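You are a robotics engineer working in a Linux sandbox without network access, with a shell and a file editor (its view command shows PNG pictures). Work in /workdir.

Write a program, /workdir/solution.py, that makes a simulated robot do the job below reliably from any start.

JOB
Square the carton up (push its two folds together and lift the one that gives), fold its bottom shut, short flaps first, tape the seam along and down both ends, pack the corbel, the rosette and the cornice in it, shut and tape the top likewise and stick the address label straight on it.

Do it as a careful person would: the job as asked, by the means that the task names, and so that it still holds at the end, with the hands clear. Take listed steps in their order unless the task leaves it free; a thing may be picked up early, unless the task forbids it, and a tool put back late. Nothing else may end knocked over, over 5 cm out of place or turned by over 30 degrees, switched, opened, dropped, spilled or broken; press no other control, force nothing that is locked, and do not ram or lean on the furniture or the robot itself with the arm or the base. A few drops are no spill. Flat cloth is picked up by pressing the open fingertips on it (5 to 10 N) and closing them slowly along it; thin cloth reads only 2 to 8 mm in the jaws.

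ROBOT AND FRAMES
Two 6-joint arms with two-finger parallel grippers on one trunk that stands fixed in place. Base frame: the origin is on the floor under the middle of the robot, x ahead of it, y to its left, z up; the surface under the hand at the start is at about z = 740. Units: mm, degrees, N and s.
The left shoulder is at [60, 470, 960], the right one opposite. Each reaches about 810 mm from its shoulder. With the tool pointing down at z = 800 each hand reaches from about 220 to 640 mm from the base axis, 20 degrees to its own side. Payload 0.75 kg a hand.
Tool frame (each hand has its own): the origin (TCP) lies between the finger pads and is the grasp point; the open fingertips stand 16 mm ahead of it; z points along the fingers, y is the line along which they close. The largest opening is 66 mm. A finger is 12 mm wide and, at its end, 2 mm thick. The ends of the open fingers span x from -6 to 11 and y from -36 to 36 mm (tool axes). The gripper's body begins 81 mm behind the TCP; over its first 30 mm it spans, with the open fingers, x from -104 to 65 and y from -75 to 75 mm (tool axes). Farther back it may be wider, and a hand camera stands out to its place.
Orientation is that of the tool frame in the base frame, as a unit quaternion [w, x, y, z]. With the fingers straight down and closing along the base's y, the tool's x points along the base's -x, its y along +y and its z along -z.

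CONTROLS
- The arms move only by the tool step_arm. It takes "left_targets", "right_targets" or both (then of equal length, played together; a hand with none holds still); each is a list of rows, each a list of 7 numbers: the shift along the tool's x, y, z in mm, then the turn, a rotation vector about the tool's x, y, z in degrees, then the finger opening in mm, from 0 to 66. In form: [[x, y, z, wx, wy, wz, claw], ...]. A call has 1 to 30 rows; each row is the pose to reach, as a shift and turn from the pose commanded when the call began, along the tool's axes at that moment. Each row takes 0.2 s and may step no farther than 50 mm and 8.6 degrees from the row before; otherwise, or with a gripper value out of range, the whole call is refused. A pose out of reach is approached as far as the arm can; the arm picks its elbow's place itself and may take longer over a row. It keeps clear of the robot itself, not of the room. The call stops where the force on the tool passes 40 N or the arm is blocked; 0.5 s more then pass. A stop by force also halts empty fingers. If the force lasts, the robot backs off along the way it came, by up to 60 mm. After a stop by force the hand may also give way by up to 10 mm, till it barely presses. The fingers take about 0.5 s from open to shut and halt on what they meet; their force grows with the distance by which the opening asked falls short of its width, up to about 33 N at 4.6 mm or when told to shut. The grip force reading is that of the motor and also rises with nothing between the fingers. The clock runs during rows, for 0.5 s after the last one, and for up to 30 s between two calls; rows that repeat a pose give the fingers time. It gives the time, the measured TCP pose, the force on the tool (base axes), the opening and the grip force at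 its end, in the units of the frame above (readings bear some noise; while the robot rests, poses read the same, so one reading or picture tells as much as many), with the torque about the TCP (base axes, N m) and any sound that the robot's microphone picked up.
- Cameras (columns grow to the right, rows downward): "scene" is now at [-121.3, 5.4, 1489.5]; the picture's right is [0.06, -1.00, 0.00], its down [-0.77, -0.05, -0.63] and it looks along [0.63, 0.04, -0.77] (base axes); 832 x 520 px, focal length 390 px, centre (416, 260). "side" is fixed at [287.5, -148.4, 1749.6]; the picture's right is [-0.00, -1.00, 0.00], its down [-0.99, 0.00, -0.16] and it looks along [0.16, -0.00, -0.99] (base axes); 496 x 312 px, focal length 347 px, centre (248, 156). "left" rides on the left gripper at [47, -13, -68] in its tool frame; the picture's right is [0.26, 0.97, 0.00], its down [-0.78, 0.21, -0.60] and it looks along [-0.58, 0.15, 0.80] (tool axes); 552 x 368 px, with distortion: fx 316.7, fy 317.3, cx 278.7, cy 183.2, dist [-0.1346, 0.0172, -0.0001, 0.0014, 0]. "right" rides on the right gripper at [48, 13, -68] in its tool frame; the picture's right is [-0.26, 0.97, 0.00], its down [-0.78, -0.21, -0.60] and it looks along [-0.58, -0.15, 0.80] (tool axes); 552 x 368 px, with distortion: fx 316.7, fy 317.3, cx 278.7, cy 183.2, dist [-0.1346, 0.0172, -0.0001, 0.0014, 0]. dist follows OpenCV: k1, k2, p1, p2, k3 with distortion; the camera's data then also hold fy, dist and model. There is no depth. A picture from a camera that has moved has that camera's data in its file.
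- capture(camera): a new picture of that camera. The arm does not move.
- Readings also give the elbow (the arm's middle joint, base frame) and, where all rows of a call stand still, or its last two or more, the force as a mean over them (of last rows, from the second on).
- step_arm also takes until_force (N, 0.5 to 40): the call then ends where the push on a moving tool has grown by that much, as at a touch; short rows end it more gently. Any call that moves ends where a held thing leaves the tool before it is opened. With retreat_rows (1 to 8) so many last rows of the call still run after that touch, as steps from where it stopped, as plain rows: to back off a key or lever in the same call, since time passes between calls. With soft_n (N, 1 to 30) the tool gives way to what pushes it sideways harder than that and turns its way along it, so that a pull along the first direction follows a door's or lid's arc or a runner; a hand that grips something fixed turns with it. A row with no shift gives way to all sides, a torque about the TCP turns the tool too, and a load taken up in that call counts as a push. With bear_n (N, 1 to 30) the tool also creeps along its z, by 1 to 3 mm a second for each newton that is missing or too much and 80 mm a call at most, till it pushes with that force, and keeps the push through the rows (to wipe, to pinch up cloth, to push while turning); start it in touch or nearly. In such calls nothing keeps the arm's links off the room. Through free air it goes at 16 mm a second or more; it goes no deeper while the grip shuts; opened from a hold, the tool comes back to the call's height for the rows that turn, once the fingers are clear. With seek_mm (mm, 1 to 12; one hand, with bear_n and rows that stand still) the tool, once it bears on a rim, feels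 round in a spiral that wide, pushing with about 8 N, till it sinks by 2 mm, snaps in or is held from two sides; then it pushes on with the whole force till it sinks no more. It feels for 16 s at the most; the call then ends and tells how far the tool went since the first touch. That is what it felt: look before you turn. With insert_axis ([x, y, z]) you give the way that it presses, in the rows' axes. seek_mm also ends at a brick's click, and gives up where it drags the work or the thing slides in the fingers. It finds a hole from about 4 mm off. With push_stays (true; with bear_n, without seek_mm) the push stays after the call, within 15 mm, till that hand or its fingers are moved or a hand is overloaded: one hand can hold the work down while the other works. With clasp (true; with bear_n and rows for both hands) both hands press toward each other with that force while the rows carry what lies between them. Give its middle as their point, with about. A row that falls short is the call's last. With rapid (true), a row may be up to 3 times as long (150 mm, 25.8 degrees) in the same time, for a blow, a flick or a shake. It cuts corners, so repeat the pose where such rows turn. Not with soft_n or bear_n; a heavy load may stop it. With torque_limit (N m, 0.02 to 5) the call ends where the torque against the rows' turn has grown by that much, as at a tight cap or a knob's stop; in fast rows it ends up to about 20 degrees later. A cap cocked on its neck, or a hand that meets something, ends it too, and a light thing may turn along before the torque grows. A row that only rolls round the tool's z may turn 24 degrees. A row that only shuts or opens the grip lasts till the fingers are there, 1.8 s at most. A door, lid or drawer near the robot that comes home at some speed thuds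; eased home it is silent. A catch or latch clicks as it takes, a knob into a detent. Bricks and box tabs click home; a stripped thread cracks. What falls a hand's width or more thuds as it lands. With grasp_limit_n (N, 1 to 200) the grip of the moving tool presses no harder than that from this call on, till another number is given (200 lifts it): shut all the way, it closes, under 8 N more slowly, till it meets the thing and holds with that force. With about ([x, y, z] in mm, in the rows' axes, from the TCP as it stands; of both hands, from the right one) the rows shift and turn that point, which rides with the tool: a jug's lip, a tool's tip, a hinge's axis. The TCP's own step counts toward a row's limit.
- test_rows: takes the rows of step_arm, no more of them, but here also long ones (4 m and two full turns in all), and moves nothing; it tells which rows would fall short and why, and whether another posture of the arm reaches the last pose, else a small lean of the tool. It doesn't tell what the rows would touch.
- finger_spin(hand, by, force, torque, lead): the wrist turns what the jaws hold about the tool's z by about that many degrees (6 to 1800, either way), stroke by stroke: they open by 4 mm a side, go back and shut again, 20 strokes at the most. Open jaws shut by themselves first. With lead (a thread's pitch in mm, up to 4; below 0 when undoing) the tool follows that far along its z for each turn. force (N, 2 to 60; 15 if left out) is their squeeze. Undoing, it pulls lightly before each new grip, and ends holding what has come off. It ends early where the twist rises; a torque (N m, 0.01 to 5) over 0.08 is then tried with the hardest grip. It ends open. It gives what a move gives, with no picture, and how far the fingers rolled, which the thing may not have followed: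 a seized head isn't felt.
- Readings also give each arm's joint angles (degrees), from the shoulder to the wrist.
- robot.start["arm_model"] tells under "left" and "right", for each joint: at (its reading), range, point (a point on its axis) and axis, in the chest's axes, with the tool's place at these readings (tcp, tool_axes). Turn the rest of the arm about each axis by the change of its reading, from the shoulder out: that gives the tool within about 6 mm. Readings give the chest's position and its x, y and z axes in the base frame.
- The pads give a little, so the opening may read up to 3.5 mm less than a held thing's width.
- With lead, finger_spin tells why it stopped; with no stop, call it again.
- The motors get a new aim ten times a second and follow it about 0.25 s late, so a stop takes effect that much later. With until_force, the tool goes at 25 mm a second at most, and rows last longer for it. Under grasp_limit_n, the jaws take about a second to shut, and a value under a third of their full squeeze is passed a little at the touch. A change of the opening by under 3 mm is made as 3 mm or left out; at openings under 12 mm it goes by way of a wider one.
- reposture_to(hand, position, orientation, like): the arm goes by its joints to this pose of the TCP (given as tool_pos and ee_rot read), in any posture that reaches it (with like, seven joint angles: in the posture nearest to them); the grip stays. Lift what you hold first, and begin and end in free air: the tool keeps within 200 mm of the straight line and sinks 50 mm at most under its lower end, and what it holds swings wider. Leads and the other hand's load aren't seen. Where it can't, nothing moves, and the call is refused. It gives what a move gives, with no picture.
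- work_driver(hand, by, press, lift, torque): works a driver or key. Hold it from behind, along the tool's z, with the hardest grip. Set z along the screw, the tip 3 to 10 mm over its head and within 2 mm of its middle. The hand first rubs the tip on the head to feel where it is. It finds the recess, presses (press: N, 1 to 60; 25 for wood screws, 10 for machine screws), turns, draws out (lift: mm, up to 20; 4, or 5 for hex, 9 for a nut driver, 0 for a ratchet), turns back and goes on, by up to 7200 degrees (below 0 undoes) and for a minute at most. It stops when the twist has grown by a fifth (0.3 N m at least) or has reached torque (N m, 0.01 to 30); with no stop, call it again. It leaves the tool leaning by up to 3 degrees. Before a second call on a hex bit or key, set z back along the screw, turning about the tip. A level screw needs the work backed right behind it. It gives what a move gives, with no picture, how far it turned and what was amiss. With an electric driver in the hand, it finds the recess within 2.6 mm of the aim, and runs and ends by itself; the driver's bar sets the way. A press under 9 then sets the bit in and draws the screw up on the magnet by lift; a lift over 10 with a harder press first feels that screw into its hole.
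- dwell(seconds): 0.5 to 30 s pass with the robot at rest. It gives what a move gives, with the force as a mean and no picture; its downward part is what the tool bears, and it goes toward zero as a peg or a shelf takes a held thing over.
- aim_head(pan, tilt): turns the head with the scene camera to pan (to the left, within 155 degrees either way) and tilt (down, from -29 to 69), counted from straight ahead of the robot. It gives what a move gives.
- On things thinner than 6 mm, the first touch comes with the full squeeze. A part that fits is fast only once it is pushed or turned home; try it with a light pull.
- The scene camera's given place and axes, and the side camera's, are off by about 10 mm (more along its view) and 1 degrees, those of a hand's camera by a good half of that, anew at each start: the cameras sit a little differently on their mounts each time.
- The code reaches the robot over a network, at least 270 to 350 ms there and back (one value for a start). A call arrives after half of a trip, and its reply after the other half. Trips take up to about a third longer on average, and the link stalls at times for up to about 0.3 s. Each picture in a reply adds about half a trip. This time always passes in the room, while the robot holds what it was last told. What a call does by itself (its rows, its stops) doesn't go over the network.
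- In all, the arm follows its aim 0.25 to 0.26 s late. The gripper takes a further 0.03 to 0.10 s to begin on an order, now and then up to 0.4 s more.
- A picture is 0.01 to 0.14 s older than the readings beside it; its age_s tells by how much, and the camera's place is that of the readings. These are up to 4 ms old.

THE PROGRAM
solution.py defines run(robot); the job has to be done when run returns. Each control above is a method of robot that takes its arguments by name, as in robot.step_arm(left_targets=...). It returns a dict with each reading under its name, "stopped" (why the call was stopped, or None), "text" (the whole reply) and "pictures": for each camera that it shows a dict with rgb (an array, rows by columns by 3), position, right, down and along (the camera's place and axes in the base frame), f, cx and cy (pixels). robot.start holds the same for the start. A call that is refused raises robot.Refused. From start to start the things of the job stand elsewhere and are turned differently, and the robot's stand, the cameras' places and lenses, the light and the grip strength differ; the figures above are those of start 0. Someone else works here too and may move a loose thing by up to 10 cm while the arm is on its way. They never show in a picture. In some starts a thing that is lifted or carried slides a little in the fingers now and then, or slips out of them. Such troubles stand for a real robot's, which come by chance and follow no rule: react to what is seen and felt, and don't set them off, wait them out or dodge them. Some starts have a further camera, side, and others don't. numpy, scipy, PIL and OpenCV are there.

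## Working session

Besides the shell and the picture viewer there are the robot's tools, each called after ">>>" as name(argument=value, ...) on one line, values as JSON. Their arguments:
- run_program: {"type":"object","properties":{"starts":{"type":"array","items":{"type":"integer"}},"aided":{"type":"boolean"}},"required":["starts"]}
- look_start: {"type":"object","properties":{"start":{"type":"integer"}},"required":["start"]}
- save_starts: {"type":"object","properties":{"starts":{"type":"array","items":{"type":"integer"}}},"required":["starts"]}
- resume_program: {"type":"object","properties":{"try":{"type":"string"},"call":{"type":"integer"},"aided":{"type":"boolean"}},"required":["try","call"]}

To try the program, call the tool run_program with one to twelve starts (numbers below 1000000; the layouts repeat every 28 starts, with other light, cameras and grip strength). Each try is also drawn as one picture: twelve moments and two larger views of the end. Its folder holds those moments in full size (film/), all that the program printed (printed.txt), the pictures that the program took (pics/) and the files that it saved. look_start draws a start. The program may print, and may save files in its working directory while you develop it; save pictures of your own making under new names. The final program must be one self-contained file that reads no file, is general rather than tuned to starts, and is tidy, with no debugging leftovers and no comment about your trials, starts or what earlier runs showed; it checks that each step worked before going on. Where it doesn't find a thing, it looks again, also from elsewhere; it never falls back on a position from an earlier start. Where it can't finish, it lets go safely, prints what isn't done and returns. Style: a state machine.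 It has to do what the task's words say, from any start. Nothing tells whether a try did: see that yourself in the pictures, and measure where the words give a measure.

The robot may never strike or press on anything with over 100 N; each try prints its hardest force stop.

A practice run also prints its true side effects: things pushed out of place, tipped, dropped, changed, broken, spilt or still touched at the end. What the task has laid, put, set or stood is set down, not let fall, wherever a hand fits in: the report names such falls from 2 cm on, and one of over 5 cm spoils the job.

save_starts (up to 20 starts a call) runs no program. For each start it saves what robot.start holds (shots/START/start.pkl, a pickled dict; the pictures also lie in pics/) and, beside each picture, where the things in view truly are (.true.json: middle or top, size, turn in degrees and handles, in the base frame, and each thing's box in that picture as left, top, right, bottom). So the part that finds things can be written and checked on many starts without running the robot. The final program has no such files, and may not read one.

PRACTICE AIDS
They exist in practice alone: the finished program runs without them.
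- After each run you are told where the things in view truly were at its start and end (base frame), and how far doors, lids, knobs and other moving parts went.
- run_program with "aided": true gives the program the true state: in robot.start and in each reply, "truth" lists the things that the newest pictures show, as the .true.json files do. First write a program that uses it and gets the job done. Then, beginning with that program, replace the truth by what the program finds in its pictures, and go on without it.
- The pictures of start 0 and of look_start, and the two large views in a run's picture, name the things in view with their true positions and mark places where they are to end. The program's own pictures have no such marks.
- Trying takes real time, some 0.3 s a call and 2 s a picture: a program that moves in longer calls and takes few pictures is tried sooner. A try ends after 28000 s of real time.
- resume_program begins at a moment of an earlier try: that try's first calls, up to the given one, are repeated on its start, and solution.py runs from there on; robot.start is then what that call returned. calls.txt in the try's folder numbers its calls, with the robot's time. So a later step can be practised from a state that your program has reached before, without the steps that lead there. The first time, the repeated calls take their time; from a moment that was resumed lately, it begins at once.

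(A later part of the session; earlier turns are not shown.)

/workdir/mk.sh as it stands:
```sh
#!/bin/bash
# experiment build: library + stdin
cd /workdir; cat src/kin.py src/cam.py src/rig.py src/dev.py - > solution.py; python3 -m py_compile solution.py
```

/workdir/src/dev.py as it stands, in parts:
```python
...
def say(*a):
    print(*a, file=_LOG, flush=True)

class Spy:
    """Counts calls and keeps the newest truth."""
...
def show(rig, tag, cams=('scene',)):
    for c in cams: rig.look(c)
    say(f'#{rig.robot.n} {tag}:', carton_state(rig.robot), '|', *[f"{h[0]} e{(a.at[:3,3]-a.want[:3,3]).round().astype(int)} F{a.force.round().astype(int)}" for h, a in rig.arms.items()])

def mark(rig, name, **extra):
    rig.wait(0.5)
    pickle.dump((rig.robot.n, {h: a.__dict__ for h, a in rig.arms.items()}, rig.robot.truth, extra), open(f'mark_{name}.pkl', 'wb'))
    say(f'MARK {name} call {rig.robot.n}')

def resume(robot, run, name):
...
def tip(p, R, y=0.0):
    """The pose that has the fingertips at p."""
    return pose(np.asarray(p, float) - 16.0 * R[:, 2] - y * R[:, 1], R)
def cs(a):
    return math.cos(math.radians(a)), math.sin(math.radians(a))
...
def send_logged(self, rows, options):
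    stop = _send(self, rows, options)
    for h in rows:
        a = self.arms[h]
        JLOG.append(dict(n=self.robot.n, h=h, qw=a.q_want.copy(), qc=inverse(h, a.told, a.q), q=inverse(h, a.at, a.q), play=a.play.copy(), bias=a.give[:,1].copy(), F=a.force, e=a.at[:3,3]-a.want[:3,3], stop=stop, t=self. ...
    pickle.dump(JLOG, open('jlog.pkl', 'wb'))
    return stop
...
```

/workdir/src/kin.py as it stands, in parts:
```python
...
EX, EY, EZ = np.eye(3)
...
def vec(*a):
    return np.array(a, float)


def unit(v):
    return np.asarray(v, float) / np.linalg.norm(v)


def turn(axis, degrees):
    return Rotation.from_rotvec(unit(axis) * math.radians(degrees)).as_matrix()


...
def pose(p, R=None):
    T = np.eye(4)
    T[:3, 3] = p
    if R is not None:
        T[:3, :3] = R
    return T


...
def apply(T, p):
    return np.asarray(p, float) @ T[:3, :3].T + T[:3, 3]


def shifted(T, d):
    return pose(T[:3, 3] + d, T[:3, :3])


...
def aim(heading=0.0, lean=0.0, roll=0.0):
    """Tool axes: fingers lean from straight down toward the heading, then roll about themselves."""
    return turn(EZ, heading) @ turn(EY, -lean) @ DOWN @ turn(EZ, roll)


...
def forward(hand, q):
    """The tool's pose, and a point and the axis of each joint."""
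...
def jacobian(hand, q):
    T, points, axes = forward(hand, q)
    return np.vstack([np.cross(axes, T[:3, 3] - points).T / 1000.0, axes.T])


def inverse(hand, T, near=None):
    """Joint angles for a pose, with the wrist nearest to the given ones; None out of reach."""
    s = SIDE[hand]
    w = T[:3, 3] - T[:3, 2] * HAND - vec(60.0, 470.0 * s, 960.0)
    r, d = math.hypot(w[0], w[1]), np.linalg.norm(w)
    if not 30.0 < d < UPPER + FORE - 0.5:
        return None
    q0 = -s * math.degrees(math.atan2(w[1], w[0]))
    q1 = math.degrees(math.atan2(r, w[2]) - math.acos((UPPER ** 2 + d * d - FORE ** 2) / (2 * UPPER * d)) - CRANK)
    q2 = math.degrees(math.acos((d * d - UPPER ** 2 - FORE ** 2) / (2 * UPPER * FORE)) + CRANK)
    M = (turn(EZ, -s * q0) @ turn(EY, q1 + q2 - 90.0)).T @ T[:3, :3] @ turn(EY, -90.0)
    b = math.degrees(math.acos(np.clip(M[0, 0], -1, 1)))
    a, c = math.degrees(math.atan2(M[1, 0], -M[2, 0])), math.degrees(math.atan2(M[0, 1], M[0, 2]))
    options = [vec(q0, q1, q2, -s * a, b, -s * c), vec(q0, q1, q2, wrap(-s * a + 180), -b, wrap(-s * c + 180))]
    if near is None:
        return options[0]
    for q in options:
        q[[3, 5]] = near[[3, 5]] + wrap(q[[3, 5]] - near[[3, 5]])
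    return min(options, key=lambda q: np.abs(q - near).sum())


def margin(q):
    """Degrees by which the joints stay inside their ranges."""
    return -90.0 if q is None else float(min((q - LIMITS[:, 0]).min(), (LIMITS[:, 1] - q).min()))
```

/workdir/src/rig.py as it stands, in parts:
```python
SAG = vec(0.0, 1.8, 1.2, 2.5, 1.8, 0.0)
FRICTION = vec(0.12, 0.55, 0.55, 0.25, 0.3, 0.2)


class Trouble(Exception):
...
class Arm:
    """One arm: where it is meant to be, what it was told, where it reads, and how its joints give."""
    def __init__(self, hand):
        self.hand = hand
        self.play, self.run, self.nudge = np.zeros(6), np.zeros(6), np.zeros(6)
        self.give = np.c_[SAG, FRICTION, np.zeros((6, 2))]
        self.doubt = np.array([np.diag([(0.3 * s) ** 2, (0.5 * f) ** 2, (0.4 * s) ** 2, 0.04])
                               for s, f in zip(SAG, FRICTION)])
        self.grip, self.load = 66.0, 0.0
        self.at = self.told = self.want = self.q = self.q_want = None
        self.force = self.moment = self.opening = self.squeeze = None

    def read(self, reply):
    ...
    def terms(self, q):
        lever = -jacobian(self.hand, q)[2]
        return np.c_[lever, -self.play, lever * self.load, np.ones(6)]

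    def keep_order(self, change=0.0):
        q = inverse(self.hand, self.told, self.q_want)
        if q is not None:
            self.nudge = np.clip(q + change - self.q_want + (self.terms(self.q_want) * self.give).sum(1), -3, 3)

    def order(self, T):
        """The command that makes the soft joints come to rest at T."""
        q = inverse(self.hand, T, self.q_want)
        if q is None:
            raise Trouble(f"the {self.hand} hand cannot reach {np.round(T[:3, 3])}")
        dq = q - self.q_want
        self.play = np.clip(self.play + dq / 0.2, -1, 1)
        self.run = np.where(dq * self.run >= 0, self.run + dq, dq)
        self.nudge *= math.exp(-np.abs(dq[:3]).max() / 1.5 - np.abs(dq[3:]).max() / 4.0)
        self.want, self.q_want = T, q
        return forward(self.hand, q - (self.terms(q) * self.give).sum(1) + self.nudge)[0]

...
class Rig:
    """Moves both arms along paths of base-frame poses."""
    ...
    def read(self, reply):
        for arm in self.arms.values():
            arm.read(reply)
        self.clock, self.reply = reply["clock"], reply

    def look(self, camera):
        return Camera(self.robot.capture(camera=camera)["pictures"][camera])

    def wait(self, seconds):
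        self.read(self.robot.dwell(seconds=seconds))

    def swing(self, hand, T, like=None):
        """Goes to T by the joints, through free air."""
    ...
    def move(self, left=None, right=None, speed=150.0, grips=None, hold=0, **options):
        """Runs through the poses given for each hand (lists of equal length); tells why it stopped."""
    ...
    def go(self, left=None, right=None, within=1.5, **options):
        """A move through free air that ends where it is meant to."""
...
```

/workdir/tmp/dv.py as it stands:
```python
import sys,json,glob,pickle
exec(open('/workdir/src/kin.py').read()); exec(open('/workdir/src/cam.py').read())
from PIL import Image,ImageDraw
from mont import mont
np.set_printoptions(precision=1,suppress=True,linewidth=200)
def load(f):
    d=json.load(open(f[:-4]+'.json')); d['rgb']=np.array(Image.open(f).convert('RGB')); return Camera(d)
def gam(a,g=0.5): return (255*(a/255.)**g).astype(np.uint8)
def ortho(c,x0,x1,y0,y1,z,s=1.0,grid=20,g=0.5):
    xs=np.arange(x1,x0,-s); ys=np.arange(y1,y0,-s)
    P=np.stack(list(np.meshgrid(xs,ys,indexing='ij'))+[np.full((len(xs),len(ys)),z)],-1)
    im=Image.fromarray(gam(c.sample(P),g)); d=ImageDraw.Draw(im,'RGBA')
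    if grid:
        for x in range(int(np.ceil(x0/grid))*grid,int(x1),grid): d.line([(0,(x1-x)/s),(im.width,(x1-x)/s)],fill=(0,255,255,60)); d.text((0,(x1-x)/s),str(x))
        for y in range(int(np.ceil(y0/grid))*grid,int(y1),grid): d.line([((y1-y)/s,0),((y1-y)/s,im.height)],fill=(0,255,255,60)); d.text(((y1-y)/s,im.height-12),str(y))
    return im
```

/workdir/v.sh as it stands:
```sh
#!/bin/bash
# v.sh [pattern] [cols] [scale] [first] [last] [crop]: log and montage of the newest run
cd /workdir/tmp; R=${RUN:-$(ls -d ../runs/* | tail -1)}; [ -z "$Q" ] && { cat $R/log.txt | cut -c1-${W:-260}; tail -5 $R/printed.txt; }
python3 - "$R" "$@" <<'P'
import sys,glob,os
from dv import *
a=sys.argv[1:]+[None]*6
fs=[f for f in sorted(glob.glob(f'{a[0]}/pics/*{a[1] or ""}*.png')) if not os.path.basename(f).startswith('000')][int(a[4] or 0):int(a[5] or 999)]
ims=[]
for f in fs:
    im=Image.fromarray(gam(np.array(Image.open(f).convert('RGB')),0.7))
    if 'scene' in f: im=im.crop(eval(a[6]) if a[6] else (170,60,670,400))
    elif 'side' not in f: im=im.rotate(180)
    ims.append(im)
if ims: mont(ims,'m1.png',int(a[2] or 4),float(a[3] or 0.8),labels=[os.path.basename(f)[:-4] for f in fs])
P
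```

```bash
cd /workdir; python3 - <<'E'
s=open('src/rig.py').read()
s=s.replace('''FRICTION = vec(0.12, 0.55, 0.55, 0.25, 0.3, 0.2)
''','''FRICTION = vec(0.12, 0.55, 0.55, 0.25, 0.3, 0.2)
STIFFNESS = np.radians(vec(70.0, 200.0, 170.0, 40.0, 50.0, 20.0))
''')
s=s.replace("self.grip, self.load = 66.0, 0.0","self.grip, self.load, self.push = 66.0, 0.0, np.zeros(3)")
s=s.replace('''        return forward(self.hand, q - (self.terms(q) * self.give).sum(1) + self.nudge)[0]''','''        return forward(self.hand, q + self.lead(q) + self.nudge)[0]''')
s=s.replace('''    def keep_order(self, change=0.0):''','''    def lead(self, q):
        """By how much each joint's command has to differ from its angle."""
        return self.push @ jacobian(self.hand, q)[:3] / STIFFNESS - (self.terms(q) * self.give).sum(1)

    def keep_order(self, change=0.0):''')
s=s.replace("np.clip(q + change - self.q_want + (self.terms(self.q_want) * self.give).sum(1), -3, 3)","np.clip(q + change - self.q_want - self.lead(self.q_want), -3, 3)")
open('src/rig.py','w').write(s)
s=open('src/dev.py').read()
s=s.replace("F=a.force,","F=a.force, M=a.moment,")
s+='''
def frame(rig, name='carton'):
    t = rig.robot.truth[name]
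    return pose([*t['centre'][:2], 740.0], turn(EZ, t['yaw'] + 90)), t['yaw'] + 90
def tips(arm):
    return arm.at[:3, 3] + 16 * arm.at[:3, 2]
'''
open('src/dev.py','w').write(s)
E
./mk.sh <<'E'
def run(robot):
    rig=Rig(Spy(robot)); L,R=rig.left,rig.right
    X=440
    RL=aim(-90,45,-90); R0=aim(90,8); RR=aim(90,40)
    rig.swing('left',tip([X,80,930],RL)); rig.swing('right',tip([X,-415,930],R0))
    rig.robot.aim_head(pan=-5,tilt=50)
    for dx,z in ((0,850),(60,900),(-40,860),(0,900),(0,800)):
        rig.go(tip([X+dx,55,z],RL),tip([X+dx,-415,z],R0),grips={'left':0,'right':50})
    rig.go(tip([X,75,752],RL),tip([X,-415,750],R0)); 
    rig.move(tip([X,70,738],RL),tip([X,-415,742],R0),speed=40); show(rig,'down')
    rig.move(right=tip([X,-300,743],R0),speed=60); show(rig,'slid')
    rig.go(right=[tip([X,-315,760],R0),tip([X,-315,756],RR)]); 
    rig.move(right=tip([X,-310,740],RR),speed=30)
    rig.move(right=tip([X,-290,740],RR),speed=30); show(rig,'in',('right','left','scene'))
    mark(rig,'down')
    A=tips(L).copy(); C=tips(R).copy(); say(A,C)
    for a,P in ((0,6),(4,6),(8,6),(12,6),(12,9),(12,12),(12,15),(12,18),(12,21),(12,24)):
        c,s=cs(a); u=vec(0,c,-s)
        R.push=u*P; L.push=-u*P
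        rig.move(tip([X,70,738],RL),tip([X,70-360*c,743+360*s],RR),speed=40,hold=2); show(rig,f'a{a} P{P} d{np.linalg.norm(tips(L)-tips(R)):.0f}')
        if rig.robot.truth['carton left wall']['now']>10: break
    rig.look('left'); rig.look('right')
    mark(rig,'gave')
E
```

```text
(no output)
```

>>> run_program(starts=[15], aided=true)

```text
start 15: the program ran to its end; ended at 64 s after 50 calls; force stops 1, the hardest at 40 N; side effects: sample carton is still touched; sample carton right is still touched; sample carton back is still touched; picture: runs/014_start15/film.png
truly, at the start (base frame, mm): corbel middle [631.0, -51.0, 765.0], turned -94.0 degrees; carton inside top [398.0, -140.0, 818.0], turned -90.0 degrees; rosette middle [560.0, 111.0, 751.0], turned -10.0 degrees; cornice middle [644.0, -221.0, 757.0], turned -154.0 degrees; address label middle [635.0, -365.0, 815.0], turned -90.0 degrees; mould stock middle [485.0, 760.0, 811.0], turned -90.0 degrees; mould slipper middle [405.0, 560.0, 800.0], turned -90.0 degrees; zinc cornice profile middle [485.0, 820.0, 794.0], turned -90.0 degrees; carton back bottom flap middle [354.0, -290.0, 751.0], turned to 0.0 degrees (shut 90.0, open 0.0); carton back wall middle [440.0, -290.0, 751.0], turned to 178.0 degrees (shut 90.0, open 0.0); packing piece middle [420.0, 880.0, 805.0], turned -90.0 degrees; carton back top flap middle [526.0, -290.0, 751.0], turned to 0.0 degrees (shut 90.0, open 0.0); red tape gun middle [449.0, -521.0, 769.0], turned 2.0 degrees; carton front bottom flap middle [354.0, -140.0, 742.0], turned to 0.0 degrees (shut 90.0, open 0.0); red pillar middle [455.0, 360.0, 784.0], turned -90.0 degrees; carton left bottom flap middle [358.0, -110.0, 748.0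], turned to 0.0 degrees (shut 90.0, open 0.0)
truly, at the end (base frame, mm): carton middle [442.0, -42.0, 742.0], turned -90.0 degrees; corbel middle [631.0, -51.0, 765.0], turned -94.0 degrees; carton inside top [400.0, -43.0, 819.0], turned -90.0 degrees; rosette middle [560.0, 111.0, 751.0], turned -10.0 degrees; cornice middle [644.0, -221.0, 757.0], turned -154.0 degrees; address label middle [635.0, -365.0, 815.0], turned -90.0 degrees; carton left wall middle [441.0, 2.0, 789.0], turned to 35.0 degrees (shut 90.0, open 0.0); carton right wall middle [443.0, -210.0, 785.0], turned to 35.0 degrees (shut 90.0, open 0.0); carton left bottom flap middle [359.0, 2.0, 789.0], turned to 0.0 degrees (shut 90.0, open 0.0); carton back wall middle [443.0, -165.0, 832.0], turned to 145.0 degrees (shut 90.0, open 0.0); carton left top flap middle [524.0, 3.0, 789.0], turned to 0.0 degrees (shut 90.0, open 0.0); carton right bottom flap middle [361.0, -210.0, 785.0], turned to -0.0 degrees (shut 90.0, open 0.0); carton right top flap middle [525.0, -209.0, 785.0], turned to -0.0 degrees (shut 90.0, open 0.0); carton front bottom flap middle [355.0, -43.0, 742.0], turned to 0.0 degrees (shut 90.0, open 0.0); carton back bottom flap middle [356.0, -166.0, 832.0], turned to 0.0 degrees (shut 90.0, open 0.0); carton back top flap middle [529.0, -165.0, 832.0], turned to 0.0 degrees (shut 90.0, open 0.0)
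truly, parts that move: carton back bottom flap turns from 90 (shut) to 0 (open) degrees: 0 at the start, 0 to 0 on the way, 0 at the end; carton back wall turns from 90 (shut) to 0 (open) degrees: 178 at the start, 145 to 178 on the way, 145 at the end; carton back top flap turns from 90 (shut) to 0 (open) degrees: 0 at the start, 0 to 0 on the way, 0 at the end; carton front bottom flap turns from 90 (shut) to 0 (open) degrees: 0 at the start, 0 to 0 on the way, 0 at the end; carton left bottom flap turns from 90 (shut) to 0 (open) degrees: 0 at the start, 0 to 0 on the way, 0 at the end; carton left wall turns from 90 (shut) to 0 (open) degrees: 2 at the start, 2 to 35 on the way, 35 at the end; carton left top flap turns from 90 (shut) to 0 (open) degrees: 0 at the start, 0 to 0 on the way, 0 at the end; carton front top flap turns from 90 (shut) to 0 (open) degrees: 0 at the start, 0 to 0 on the way, 0 at the end
```

```bash
cd /workdir; ./v.sh '' 4 0.8
```

```text
#26 down: c[] yNone tNone? L=2 B=178 b[0 - 0? 0 ] t[0 - 0? 0 ]  | l e[ 4 -1  4] F[-12  10  15] r e[-2  0  0] F[-6  1  8]
#28 slid: c[] yNone tNone? L=2 B=178 b[0 - 0 0 ] t[0 - 0 0 ]  | l e[ 5 -2  4] F[-8  7  9] r e[3 0 0] F[-7 -3  3]
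   STOP 31 ['stopped in row 4 (right hand): the force on the tool passed its limit at 40 N (the readings are from after the stop); the commanded pose is now the measured one']
#34 in: c[446, -41, 742] y-91.0 t0 L=2 B=178 R=2 b[0 -0 0 0? ] t[0 -0 0? 0 ]  | l e[0 0 0] F[-3  2  3] r e[0 0 0] F[1 1 0]
MARK down call 35
[444.9  67.3 742.6] [ 452.  -309.2  747.3]
#37 a0 P6 d364: c[444, -42, 742] y-90.0 t0 L=2 B=178 R=2 b[0 -0 0 0 ] t[0 -0 0? 0 ]  | l e[ 0 -5  4] F[ 8 -1  0] r e[  8 -10   4] F[  4 -12   3]
#39 a4 P6 d363: c[444, -37, 749] y-91.0 t4 L=2 B=178 R=2 b[0 -0 0 0? ] t[0 -0 0 0 ]  | l e[ 2 -2  4] F[9 1 0] r e[ 5 -4  4] F[ 6 -6 -6]
#41 a8 P6 d363: c[443, -36, 756] y-91.0 t8 L=2 B=178 R=2 b[0 -0 0 0? ] t[0 -0 0 0 ]  | l e[ 2 -1  4] F[4 5 0] r e[ 4 -4  4] F[ 7 -7 -7]
#43 a12 P6 d362: c[444, -35, 764] y-91.0 t12 L=2 B=178 R=2 b[0 -0 0 0? ] t[0 -0 0 0 ]  | l e[ 2 -1  4] F[3 6 0] r e[ 4 -2  5] F[ 0 -6 -6]
#45 a12 P9 d362: c[444, -35, 764] y-91.0 t12 L=3 B=177 R=3 b[0 -0 0 0? ] t[0 -0 0 0 ]  | l e[ 2 -1  4] F[ 2  8 -1] r e[ 4 -2  7] F[  0 -10  -4]
#47 a12 P12 d346: c[442, -42, 742] y-90.0 t0 L=35 B=145 R=35 b[0 -0 0 0 ] t[0 -0 0? 0 ]  | l e[-2 -6  5] F[ 3  7 -4] r e[ 1 10  9] F[ 2 -8 -2]
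MARK gave call 50
```

```bash
cd /workdir; Q=1 ./v.sh '' 4 0.8 2 20; cat > tmp/kp2.py <<'E'
import sys,pickle,glob
sys.path.insert(0,'/workdir/src')
from kin import *
np.set_printoptions(precision=2,suppress=True,linewidth=200)
for f in sorted(glob.glob('/workdir/runs/*/jlog.pkl'))[-int(sys.argv[1]):]:
    J=pickle.load(open(f,'rb'))
    for h in ('left','right'):
        rows=[r for r in J if r['h']==h and r['qc'] is not None and r['q'] is not None and not r['stop'] and 'M' in r]
        if len(rows)<8: continue
        out=[]
        for j in range(6):
            A=[];b=[]
            for r in rows:
                Jm=jacobian(h,r['q']); tau=Jm.T@np.r_[r['F'],r['M']]
                A.append([np.radians(r['q']-r['qc'])[j],-Jm[2,j]]); b.append(tau[j])
            A=np.array(A);b=np.array(b)
            x,*_=np.linalg.lstsq(A,b,rcond=None)
            out.append(f'{x[0]:.0f}/{x[1]:.1f}({np.std(A@x-b):.2f} of {np.std(b):.2f})')
        print(f[14:25],h,len(rows),*out)
E
python3 tmp/kp2.py 1
```

```text
014_start15 left 26 82/0.0(0.99 of 1.74) 94/-2.1(1.17 of 1.79) 187/-4.7(1.05 of 2.02) 22/0.6(0.38 of 0.41) -62/10.2(1.28 of 1.38) -1/0.0(0.05 of 0.05)
014_start15 right 25 73/0.0(0.41 of 1.71) 107/-2.6(1.18 of 1.69) 151/-4.4(1.37 of 1.78) 31/3.4(0.24 of 0.44) 86/2.7(1.16 of 1.40) 2/-0.0(0.05 of 0.05)
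```

View /workdir/tmp/m1.png

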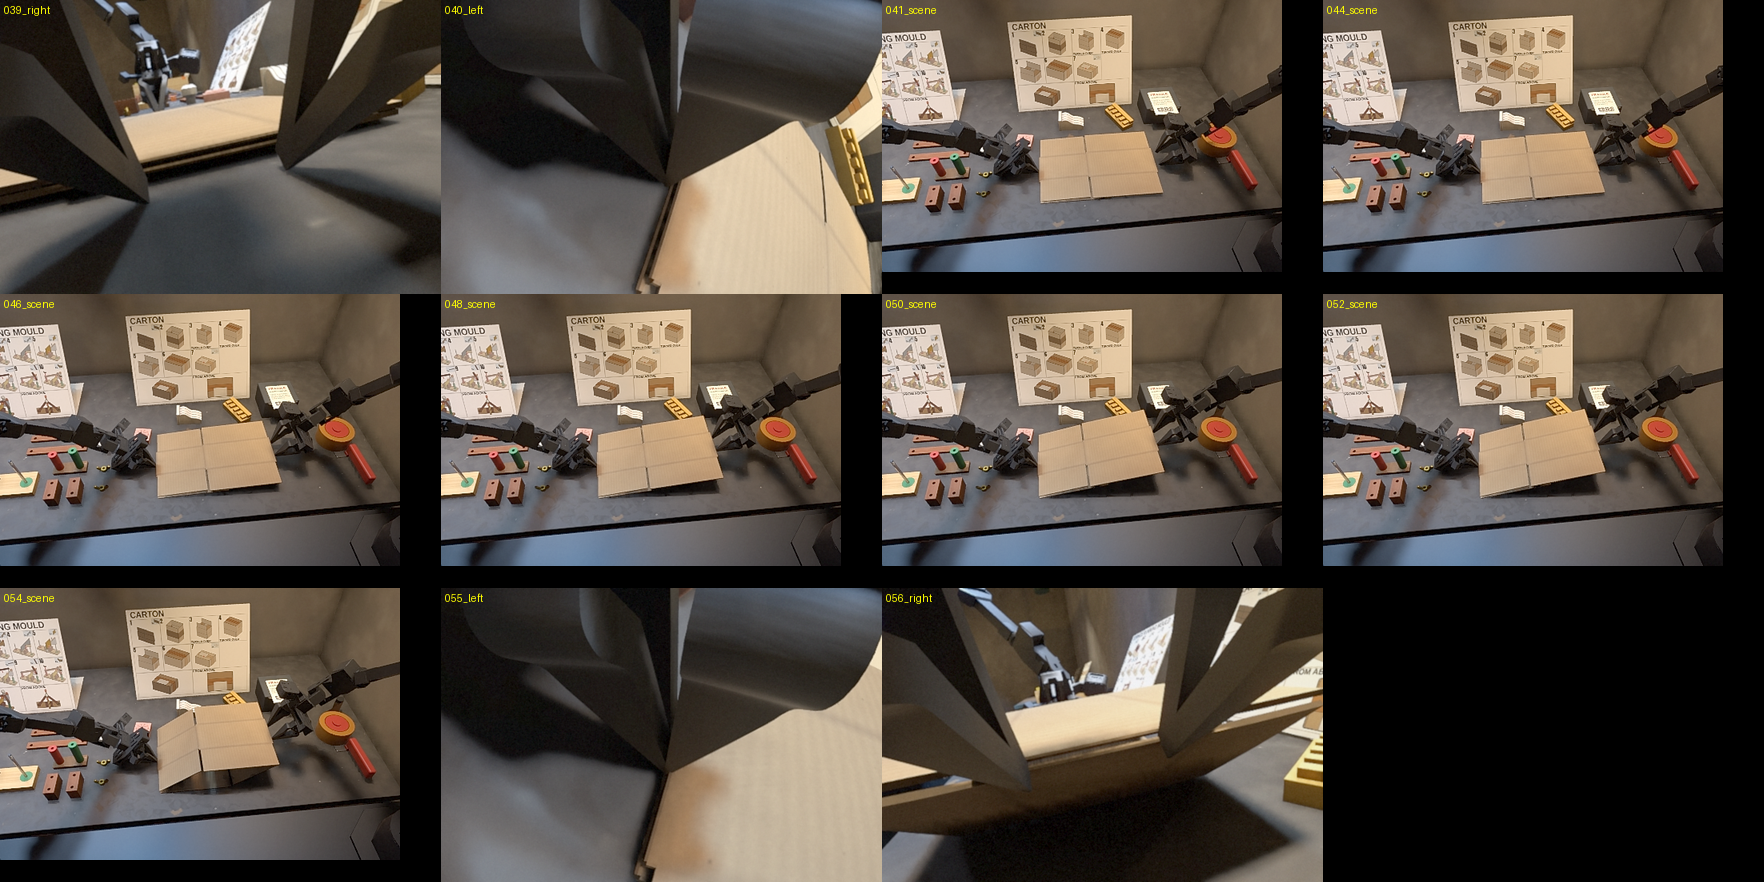

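```bash
cd /workdir; sed -i 's/vec(70.0, 200.0, 170.0, 40.0, 50.0, 20.0)/vec(75.0, 130.0, 160.0, 30.0, 60.0, 20.0)/' src/rig.py
./mk.sh <<'E'
def run(robot):
    rig,_=resume(robot,'014','gave'); L,R=rig.left,rig.right
    X=440
    RL=aim(-90,45,-90)
    c,s=cs(35); D=tips(R)-150*vec(0,-c,s); say(D)
    for a in (45,60,75,90):
        c,s=cs(a); u=unit(vec(0,210+150*c,-150*s))
        R.push=u*6; L.push=-u*6*vec(1,1,0)
        rig.move(L.want,tip(D+150*vec(0,-c,s),aim(90,40)),speed=40,hold=1); show(rig,f'a{a}')
    R.push=vec(0,5,-12); L.push=vec(0,0,0)
    rig.move(L.want,R.want,hold=2); show(rig,'press',('right','scene'))
    rig.move(left=shifted(L.want,vec(0,25,25)),speed=40); show(rig,'alone')
    C,yaw=frame(rig); H=apply(C,vec(-44,106.5,85))
    def lp(b,r,hd,off=3):
        c,s=cs(b); return tip(H+C[:3,:3]@(vec(-c,-s,0)*r+vec(-s,c,0)*off),aim(hd,72))
    rig.move(left=shifted(L.want,vec(0,30,120)))
    rig.swing('left',shifted(lp(0,55,-55,40),vec(0,0,80)))
    rig.go(left=lp(0,55,-55,20)); show(rig,'ready')
    mark(rig,'ready')
    rig.move(left=[lp(b,55,-55+b/3) for b in (0,15,30,45)],speed=60); show(rig,'b45')
    rig.move(left=[lp(b,55,-55+b/3) for b in (30,15,0)],speed=60); show(rig,'b45 back')
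    rig.move(left=[lp(b,55,-55+b/3) for b in (15,30,45,60,75,90)],speed=60); show(rig,'b90')
    rig.move(left=[lp(b,55,-55+b/3) for b in (75,60,45,30,15)],speed=60); show(rig,'b90 back')
    rig.move(left=[lp(b,55-b/4,-55+b/3) for b in (15,30,45,60,75,90,105,120)],speed=60); show(rig,'b120')
    mark(rig,'b120')
    rig.move(left=[lp(b,55-b/4,-55+b/3) for b in (105,90,75,60,45,30)],speed=60); show(rig,'b120 back')
    rig.move(left=[lp(b,55-b/4,-55+b/3) for b in (45,60,75,90,100)],speed=60); show(rig,'b100')
    R.push=vec(0,0,0)
    rig.move(right=shifted(R.want,vec(0,-40,20)),speed=40); show(rig,'right off')
    rig.move(left=shifted(L.want,vec(-60,40,0)),speed=40); show(rig,'left off')
    rig.wait(5); show(rig,'later')
E
```

```text
(no output)
```

>>> resume_program(try="runs/014_start15", call=50, aided=true)

```text
start 15: the program ran to its end; ended at 127 s after 42 calls; force stops 1, the hardest at 40 N; side effects: none; picture: runs/015_start15/film.png
truly, at the start (base frame, mm): corbel middle [631.0, -51.0, 765.0], turned -94.0 degrees; carton inside top [398.0, -140.0, 818.0], turned -90.0 degrees; rosette middle [560.0, 111.0, 751.0], turned -10.0 degrees; cornice middle [644.0, -221.0, 757.0], turned -154.0 degrees; address label middle [635.0, -365.0, 815.0], turned -90.0 degrees; mould stock middle [485.0, 760.0, 811.0], turned -90.0 degrees; mould slipper middle [405.0, 560.0, 800.0], turned -90.0 degrees; zinc cornice profile middle [485.0, 820.0, 794.0], turned -90.0 degrees; carton back bottom flap middle [354.0, -290.0, 751.0], turned to 0.0 degrees (shut 90.0, open 0.0); carton back wall middle [440.0, -290.0, 751.0], turned to 178.0 degrees (shut 90.0, open 0.0); packing piece middle [420.0, 880.0, 805.0], turned -90.0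 degrees; carton back top flap middle [526.0, -290.0, 751.0], turned to 0.0 degrees (shut 90.0, open 0.0); red tape gun middle [449.0, -521.0, 769.0], turned 2.0 degrees; carton front bottom flap middle [354.0, -140.0, 742.0], turned to 0.0 degrees (shut 90.0, open 0.0); red pillar middle [455.0, 360.0, 784.0], turned -90.0 degrees; carton left bottom flap middle [358.0, -110.0, 748.0], turned to 0.0 degrees (shut 90.0, open 0.0)
truly, at the end (base frame, mm): carton middle [442.0, -24.0, 742.0], turned -90.0 degrees; corbel middle [631.0, -51.0, 765.0], turned -94.0 degrees; carton inside top [400.0, -24.0, 818.0], turned -90.0 degrees; rosette middle [560.0, 111.0, 751.0], turned -10.0 degrees; cornice middle [644.0, -221.0, 757.0], turned -154.0 degrees; address label middle [635.0, -365.0, 815.0], turned -90.0 degrees; carton back wall middle [441.0, -129.0, 852.0], turned to 134.8 degrees (shut 90.0, open 0.0); brass wing nut middle [370.0, 228.0, 750.0], turned -90.0 degrees; carton back bottom flap middle [355.0, -129.0, 852.0], turned to 0.0 degrees (shut 90.0, open 0.0); carton back top flap middle [528.0, -130.0, 852.0], turned to 0.0 degrees (shut 90.0, open 0.0); carton left bottom flap middle [360.0, 30.0, 798.0], turned to 1.4 degrees (shut 90.0, open 0.0); carton right bottom flap middle [359.0, -182.0, 795.0], turned to -0.0 degrees (shut 90.0, open 0.0); cheek block middle [360.0, 298.0, 760.0], turned -90.0 degrees; brass wing nut middle [440.0, 228.0, 750.0], turned -90.0 degrees; carton left wall middle [443.0, 30.0, 798.0], turned to 45.2 degrees (shut 90.0, open 0.0); green pillar middle [455.0, 300.0, 789.0], turned -90.0 degrees
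truly, parts that move: carton back bottom flap turns from 90 (shut) to 0 (open) degrees: 0 at the start, 0 to 0 on the way, 0 at the end; carton back wall turns from 90 (shut) to 0 (open) degrees: 178 at the start, 85 to 178 on the way, 134.8 at the end; carton back top flap turns from 90 (shut) to 0 (open) degrees: 0 at the start, 0 to 0 on the way, 0 at the end; carton front bottom flap turns from 90 (shut) to 0 (open) degrees: 0 at the start, 0 to 0.1 on the way, 0.1 at the end; carton left bottom flap turns from 90 (shut) to 0 (open) degrees: 0 at the start, 0 to 10.5 on the way, 1.4 at the end; carton left wall turns from 90 (shut) to 0 (open) degrees: 2 at the start, 2 to 95 on the way, 45.2 at the end; carton left top flap turns from 90 (shut) to 0 (open) degrees: 0 at the start, 0 to 0 on the way, 0 at the end; carton front top flap turns from 90 (shut) to 0 (open) degrees: 0 at the start, 0 to 0.3 on the way, 0.3 at the end
```

```bash
cd /workdir; ./v.sh '' 4 0.8 3 20
```

```text
[ 441.4 -149.5  742.1]
#52 a45: c[442, -41, 742] y-89.0 t0 L=48 B=132 R=35? b[0 -0 0 0 ] t[0 -0? 0 0 ]  | l e[-3 -5  5] F[ 1  4 -1] r e[2 7 6] F[ 2 -3 -5]
#54 a60: c[442, -42, 742] y-90.0 t0 L=63 B=117 R=63 b[0 -0 0 0 ] t[0 -0? 0 0 ]  | l e[-3 -5  5] F[ 1  3 -1] r e[0 7 5] F[ 1 -2 -5]
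#56 a75: c[441, -43, 743] y-90.0 t0 L=78 B=102 R=78 b[0 -0 0 0 ] t[0 -0? 0 0 ]  | l e[-3 -6  4] F[-1  3  0] r e[-2  8  6] F[-1 -3 -1]
#58 a90: c[440, -44, 743] y-90.0 t0 L=94 B=86 R=94 b[0 -0 0 0 ] t[0 -0 0? 0 ]  | l e[-4 -7  5] F[-2  4  1] r e[-3  9  3] F[-8 -6  2]
#61 press: c[440, -44, 742] y-90.0 t0 L=95 B=85 R=95 b[0 -0 0 0 ] t[0 -0 0? 0 ]  | l e[-4 -7  4] F[1 0 2] r e[-3  9  2] F[ 4  0 17]
#63 alone: c[440, -44, 742] y-90.0 t0 L=95 B=85 R=95 b[0 -0 0? 0 ] t[0 -0 0? 0? ]  | l e[ 2 -4  8] F[ 9 -6 -8] r e[-3 10  2] F[-1 -1 16]
    66 left hand out of reach, approached as far as the arm can: row 3 (row 3: joint 4, 6 at its end (1 is at the shoulder); short by 13.0 mm and 3.0 degrees)
    67 left hand out of reach, approached as far as the arm can: row 1 (row 1: joint 4, 6 at its end (1 is at the shoulder); short by 8.0 mm and 3.0 degrees)
#70 ready: c[440, -44, 742] y-90.0 t0 L=95 B=85 R=95 b[0 -0 0 0 ] t[0? -0 0? 0 ]  | l e[-6 -5  6] F[-1  2  1] r e[-3 10  2] F[-1  0 17]
MARK ready call 71
    72 left hand out of reach, approached as far as the arm can: row 3 (row 3: joint 4 at its end (1 is at the shoulder); short by 7.0 mm and 2.0 degrees)
#73 b45: c[440, -44, 742] y-90.0 t0 L=95 B=85 R=95 b[7 -0 0 0 ] t[0? -0 0? 0 ]  | l e[-13  43   4] F[-4  6 -8] r e[-3 10  2] F[ 0  0 16]
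#75 b45 back: c[440, -44, 742] y-90.0 t0 L=95 B=85 R=95 b[1 -0 0? 0 ] t[0? -0 0? 0 ]  | l e[ 3 42 26] F[-2 -1  2] r e[-3 10  2] F[ 0 -1 15]
    76 left hand out of reach, approached as far as the arm can: row 7 (row 7: joint 4 at its end (1 is at the shoulder); short by 5.0 mm and 2.0 degrees)
#77 b90: c[440, -44, 742] y-90.0 t0 L=95 B=85 R=95 b[10 -0 0 0 ] t[0? -0 0? 0 ]  | l e[-46  62  14] F[-6  9  6] r e[-3 10  2] F[ 0 -1 16]
#79 b90 back: c[440, -44, 742] y-90.0 t0 L=95 B=85 R=95 b[2 -0 0? 0 ] t[0? -0 0? 0 ]  | l e[-13  78  26] F[-5  2  5] r e[-3 10  2] F[ 0 -1 16]
    80 left hand out of reach, approached as far as the arm can: row 14 (row 14: joint 4 at its end (1 is at the shoulder); short by 4.0 mm and 4.0 degrees)
#81 b120: c[440, -44, 742] y-90.0 t0 L=95 B=85 R=95 b[2 -0 0 0 ] t[0? -0 0? 0 ]  | l e[-39  52   7] F[-3  3 -2] r e[-3 10  2] F[ 0 -1 16]
MARK b120 call 82
#84 b120 back: c[440, -44, 742] y-90.0 t0 L=95 B=85 R=95 b[1 -0 0? 0 ] t[0? -0 0? 0 ]  | l e[-23  78  26] F[-6  3  6] r e[-3 10  2] F[ 0  0 16]
#86 b100: c[440, -44, 742] y-90.0 t0 L=95 B=85 R=95 b[1 -0 0 0 ] t[0? -0 0? 0 ]  | l e[-41  58   6] F[-2  4 -6] r e[-3 10  2] F[ 0  0 17]
#88 right off: c[442, -24, 742] y-90.0 t0 L=45 B=135 R=45 b[1 -0 0 0 ] t[0? -0 0? 0 ]  | l e[-40  58   7] F[-1  3 -5] r e[1 1 5] F[10  4 -3]
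#90 left off: c[442, -24, 742] y-90.0 t0 L=45? B=135 R=45 b[1 -0 0? 0 ] t[0? -0 0? 0 ]  | l e[ 1 85 19] F[ 4 -4 -9] r e[1 1 5] F[ 8  4 -4]
#92 later: c[442, -24, 742] y-90.0 t0 L=45? B=135 R=45 b[1 -0 0? 0 ] t[0? -0 0? 0 ]  | l e[ 0 85 19] F[ 3 -2 -8] r e[0 1 5] F[ 6  4 -3]
```

View /workdir/tmp/m1.png

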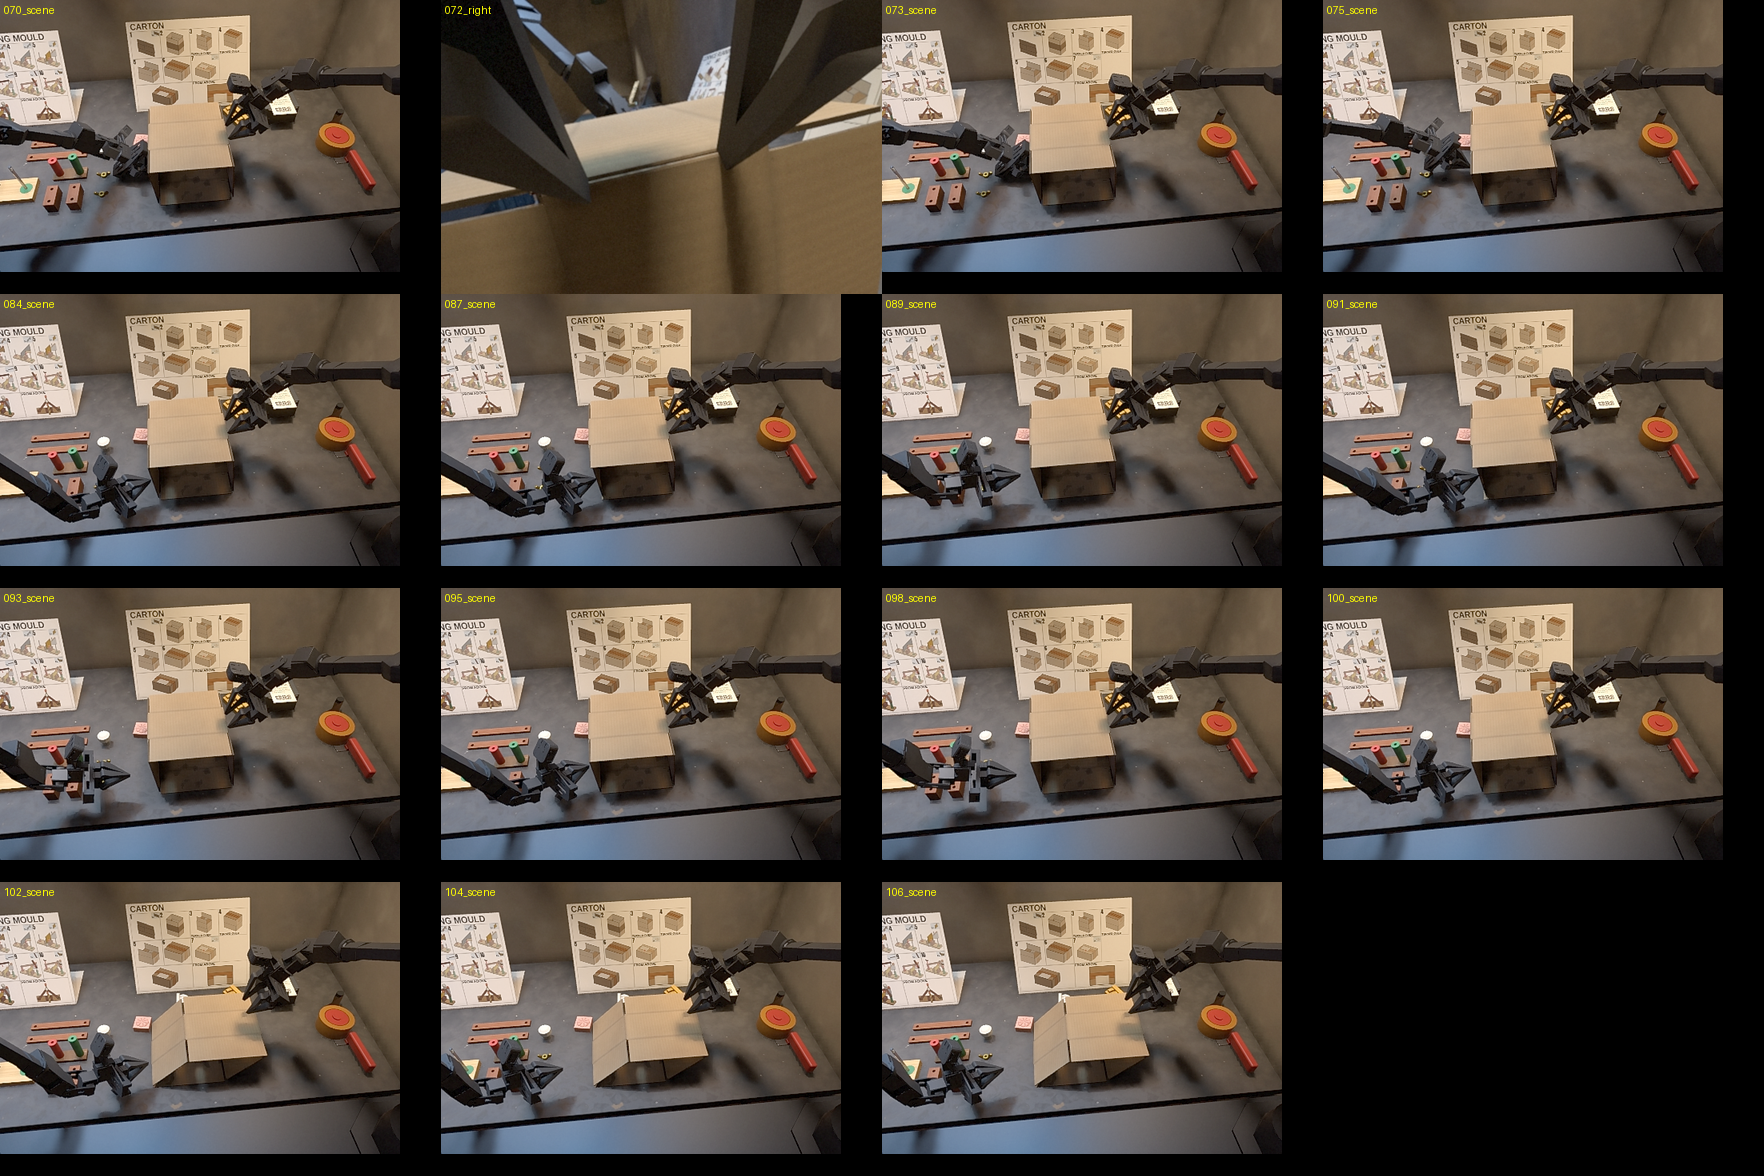

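```bash
cd /workdir; python3 - <<'E'
s=open('src/kin.py').read()
s=s.replace("""    if near is None:
        return options[0]
""","""    if near is None:
        return min(options, key=lambda q: abs(q[3]) + 0.5 * abs(q[5]))
""")
open('src/kin.py','w').write(s)
s=open('src/rig.py').read()
s=s.replace("""        q = inverse(self.hand, T, self.q_want)
        if q is None:
            raise""","""        q = inverse(self.hand, T, self.q_want)
        if margin(q) < 0:
            raise""")
open('src/rig.py','w').write(s)
E
python3 - <<'E'
import sys; sys.path.insert(0,'/workdir/src')
from kin import *
np.set_printoptions(precision=0,suppress=True)
def tip(p,R): return pose(np.asarray(p,float)-16*R[:,2],R)
H=vec(396,62,825)
for b in (0,30,60,90,120):
    c,s=math.cos(math.radians(b)),math.sin(math.radians(b))
    T=tip(H+vec(-c,-s,0)*55,aim(-55+b/3,72)); print(b,inverse('left',T), T[:3,3]-200*T[:3,2])
E
./mk.sh <<'E'
def run(robot):
    rig,_=resume(robot,'014','gave'); L,R=rig.left,rig.right
    X=440
    c,s=cs(35); D=tips(R)-150*vec(0,-c,s); say(D)
    for a in (45,60,75,87):
        c,s=cs(a); u=unit(vec(0,210+150*c,-150*s))
        R.push=u*5; L.push=-u*5*vec(1,1,0)
        rig.move(L.want,tip(D+150*vec(0,-c,s),aim(90,40)),speed=40)
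    R.push=vec(0,3,-12); L.push=vec(0,0,0)
    rig.move(L.want,R.want,hold=2)
    rig.move(left=shifted(L.want,vec(0,25,25)),speed=40); show(rig,'alone')
    C,yaw=frame(rig); H=apply(C,vec(-44,106.5,85))
    def lp(b,r,hd,off=3):
        c,s=cs(b); return tip(H+C[:3,:3]@(vec(-c,-s,0)*r+vec(-s,c,0)*off),aim(hd,72))
    rig.move(left=shifted(L.want,vec(0,30,120)))
    rig.swing('left',shifted(lp(0,55,-55,40),vec(0,0,80)))
    rig.go(left=lp(0,55,-55,20)); show(rig,'ready')
    mark(rig,'ready')
    rig.move(left=[lp(b,55,-55+b/3) for b in (0,15,30,45)],speed=60); show(rig,'b45')
    rig.move(left=[lp(b,55,-55+b/3) for b in (30,15,0)],speed=60); show(rig,'b45 back')
    rig.move(left=[lp(b,55,-55+b/3) for b in (15,30,45,60,75,90)],speed=60); show(rig,'b90')
    rig.move(left=[lp(b,55,-55+b/3) for b in (75,60,45,30,15)],speed=60); show(rig,'b90 back')
    rig.move(left=[lp(b,55-b/4,-55+b/3) for b in (15,30,45,60,75,90,105,120)],speed=60); show(rig,'b120')
    mark(rig,'b120')
    rig.move(left=[lp(b,55-b/4,-55+b/3) for b in (105,90,75,60,45,30)],speed=60); show(rig,'b120 back')
    rig.move(left=[lp(b,55-b/4,-55+b/3) for b in (45,60,75,90,100)],speed=60); show(rig,'b100')
    R.push=vec(0,0,0)
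    rig.move(right=shifted(R.want,vec(0,-40,20)),speed=40); show(rig,'right off')
    rig.move(left=shifted(L.want,vec(-60,40,0)),speed=40); show(rig,'left off')
    rig.wait(5); show(rig,'later')
E
```

```text
0 [ 56.  32. 132.   1. -57.  -0.] [223. 230. 892.]
30 [ 64.  35. 125.  23. -53.  -8.] [203. 180. 892.]
60 [ 67.  38. 115.  41. -51. -18.] [200. 132. 892.]
90 [ 68.  42. 106.  57. -51. -28.] [210.  94. 892.]
120 [ 68.  45.  98.  70. -54. -37.] [225.  68. 892.]
```

>>> resume_program(try="runs/014_start15", call=50, aided=true)

```text
start 15: the program crashed; ended at 77 s after 9 calls; force stops 0; side effects: sample carton right is still touched; picture: runs/016_start15/film.png
truly, at the start (base frame, mm): corbel middle [631.0, -51.0, 765.0], turned -94.0 degrees; carton inside top [398.0, -140.0, 818.0], turned -90.0 degrees; rosette middle [560.0, 111.0, 751.0], turned -10.0 degrees; cornice middle [644.0, -221.0, 757.0], turned -154.0 degrees; address label middle [635.0, -365.0, 815.0], turned -90.0 degrees; mould stock middle [485.0, 760.0, 811.0], turned -90.0 degrees; mould slipper middle [405.0, 560.0, 800.0], turned -90.0 degrees; zinc cornice profile middle [485.0, 820.0, 794.0], turned -90.0 degrees; carton back bottom flap middle [354.0, -290.0, 751.0], turned to 0.0 degrees (shut 90.0, open 0.0); carton back wall middle [440.0, -290.0, 751.0], turned to 178.0 degrees (shut 90.0, open 0.0); packing piece middle [420.0, 880.0, 805.0], turned -90.0 degrees; carton back top flap middle [526.0, -290.0, 751.0], turned to 0.0 degrees (shut 90.0, open 0.0); red tape gun middle [449.0, -521.0, 769.0], turned 2.0 degrees; carton front bottom flap middle [354.0, -140.0, 742.0], turned to 0.0 degrees (shut 90.0, open 0.0); red pillar middle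 [455.0, 360.0, 784.0], turned -90.0 degrees; carton left bottom flap middle [358.0, -110.0, 748.0], turned to 0.0 degrees (shut 90.0, open 0.0)
truly, at the end (base frame, mm): carton middle [441.0, -42.0, 742.0], turned -91.0 degrees; corbel middle [631.0, -51.0, 765.0], turned -94.0 degrees; carton inside top [399.0, -42.0, 819.0], turned -91.0 degrees; rosette middle [560.0, 111.0, 751.0], turned -10.0 degrees; cornice middle [644.0, -221.0, 757.0], turned -154.0 degrees; address label middle [635.0, -365.0, 815.0], turned -90.0 degrees; carton right wall middle [440.0, -150.0, 819.0], turned to 89.5 degrees (shut 90.0, open 0.0); carton left wall middle [442.0, 64.0, 819.0], turned to 89.5 degrees (shut 90.0, open 0.0); carton back wall middle [441.0, -44.0, 895.0], turned to 90.5 degrees (shut 90.0, open 0.0); carton right bottom flap middle [357.0, -149.0, 818.0], turned to -0.0 degrees (shut 90.0, open 0.0); carton right top flap middle [522.0, -151.0, 818.0], turned to -0.0 degrees (shut 90.0, open 0.0); carton left bottom flap middle [359.0, 65.0, 819.0], turned to 0.0 degrees (shut 90.0, open 0.0); carton left top flap middle [524.0, 63.0, 819.0], turned to 0.0 degrees (shut 90.0, open 0.0); carton back bottom flap middle [354.0, -43.0, 895.0], turned to 0.0 degrees (shut 90.0, open 0.0); carton back top flap middle [527.0, -44.0, 895.0], turned to 0.0 degrees (shut 90.0, open 0.0); brass wing nut middle [440.0, 228.0, 750.0], turned -90.0 degrees
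truly, parts that move: carton back bottom flap turns from 90 (shut) to 0 (open) degrees: 0 at the start, 0 to 0 on the way, 0 at the end; carton back wall turns from 90 (shut) to 0 (open) degrees: 178 at the start, 90.4 to 178 on the way, 90.5 at the end; carton back top flap turns from 90 (shut) to 0 (open) degrees: 0 at the start, 0 to 0 on the way, 0 at the end; carton front bottom flap turns from 90 (shut) to 0 (open) degrees: 0 at the start, 0 to 0.2 on the way, 0.2 at the end; carton left bottom flap turns from 90 (shut) to 0 (open) degrees: 0 at the start, 0 to 0 on the way, 0 at the end; carton left wall turns from 90 (shut) to 0 (open) degrees: 35 at the start, 35 to 89.6 on the way, 89.5 at the end; carton right wall turns from 90 (shut) to 0 (open) degrees: 35 at the start, 35 to 89.6 on the way, 89.5 at the end; carton left top flap turns from 90 (shut) to 0 (open) degrees: 0 at the start, 0 to 0 on the way, 0 at the end
Traceback (most recent call last):
  File "solution.py", line 462, in run
    rig.swing('left',shifted(lp(0,55,-55,40),vec(0,0,80)))
    ~~~~~~~~~^^^^^^^^^^^^^^^^^^^^^^^^^^^^^^^^^^^^^^^^^^^^^
  File "solution.py", line 285, in swing
    self.read(self.robot.reposture_to(hand=hand, position=T[:3, 3].tolist(), orientation=quat(T[:3, :3]),
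              ~~~~~~~~~~~~~~~~~~~~~~~^^^^^^^^^^^^^^^^^^^^^^^^^^^^^^^^^^^^^^^^^^^^^^^^^^^^^^^^^^^^^^^^^^^^
  File "solution.py", line 384, in f
    rep = getattr(self.r, name)(**kw)
Refused: it found no way there; nothing moved
```

```bash
cd /workdir; ./v.sh '' 4 0.8 0 20
```

```text
[ 441.4 -149.5  742.1]
#57 alone: c[441, -42, 742] y-91.0 t0 L=90 B=90 R=90 b[0 -0 0? 0 ] t[0 -0 0? 0 ]  | l e[ 2 -4  8] F[ 8 -6 -8] r e[-1  5  2] F[-3 -3 18]
           ~~~~~~~~~~~~^^
Refused: it found no way there; nothing moved
```

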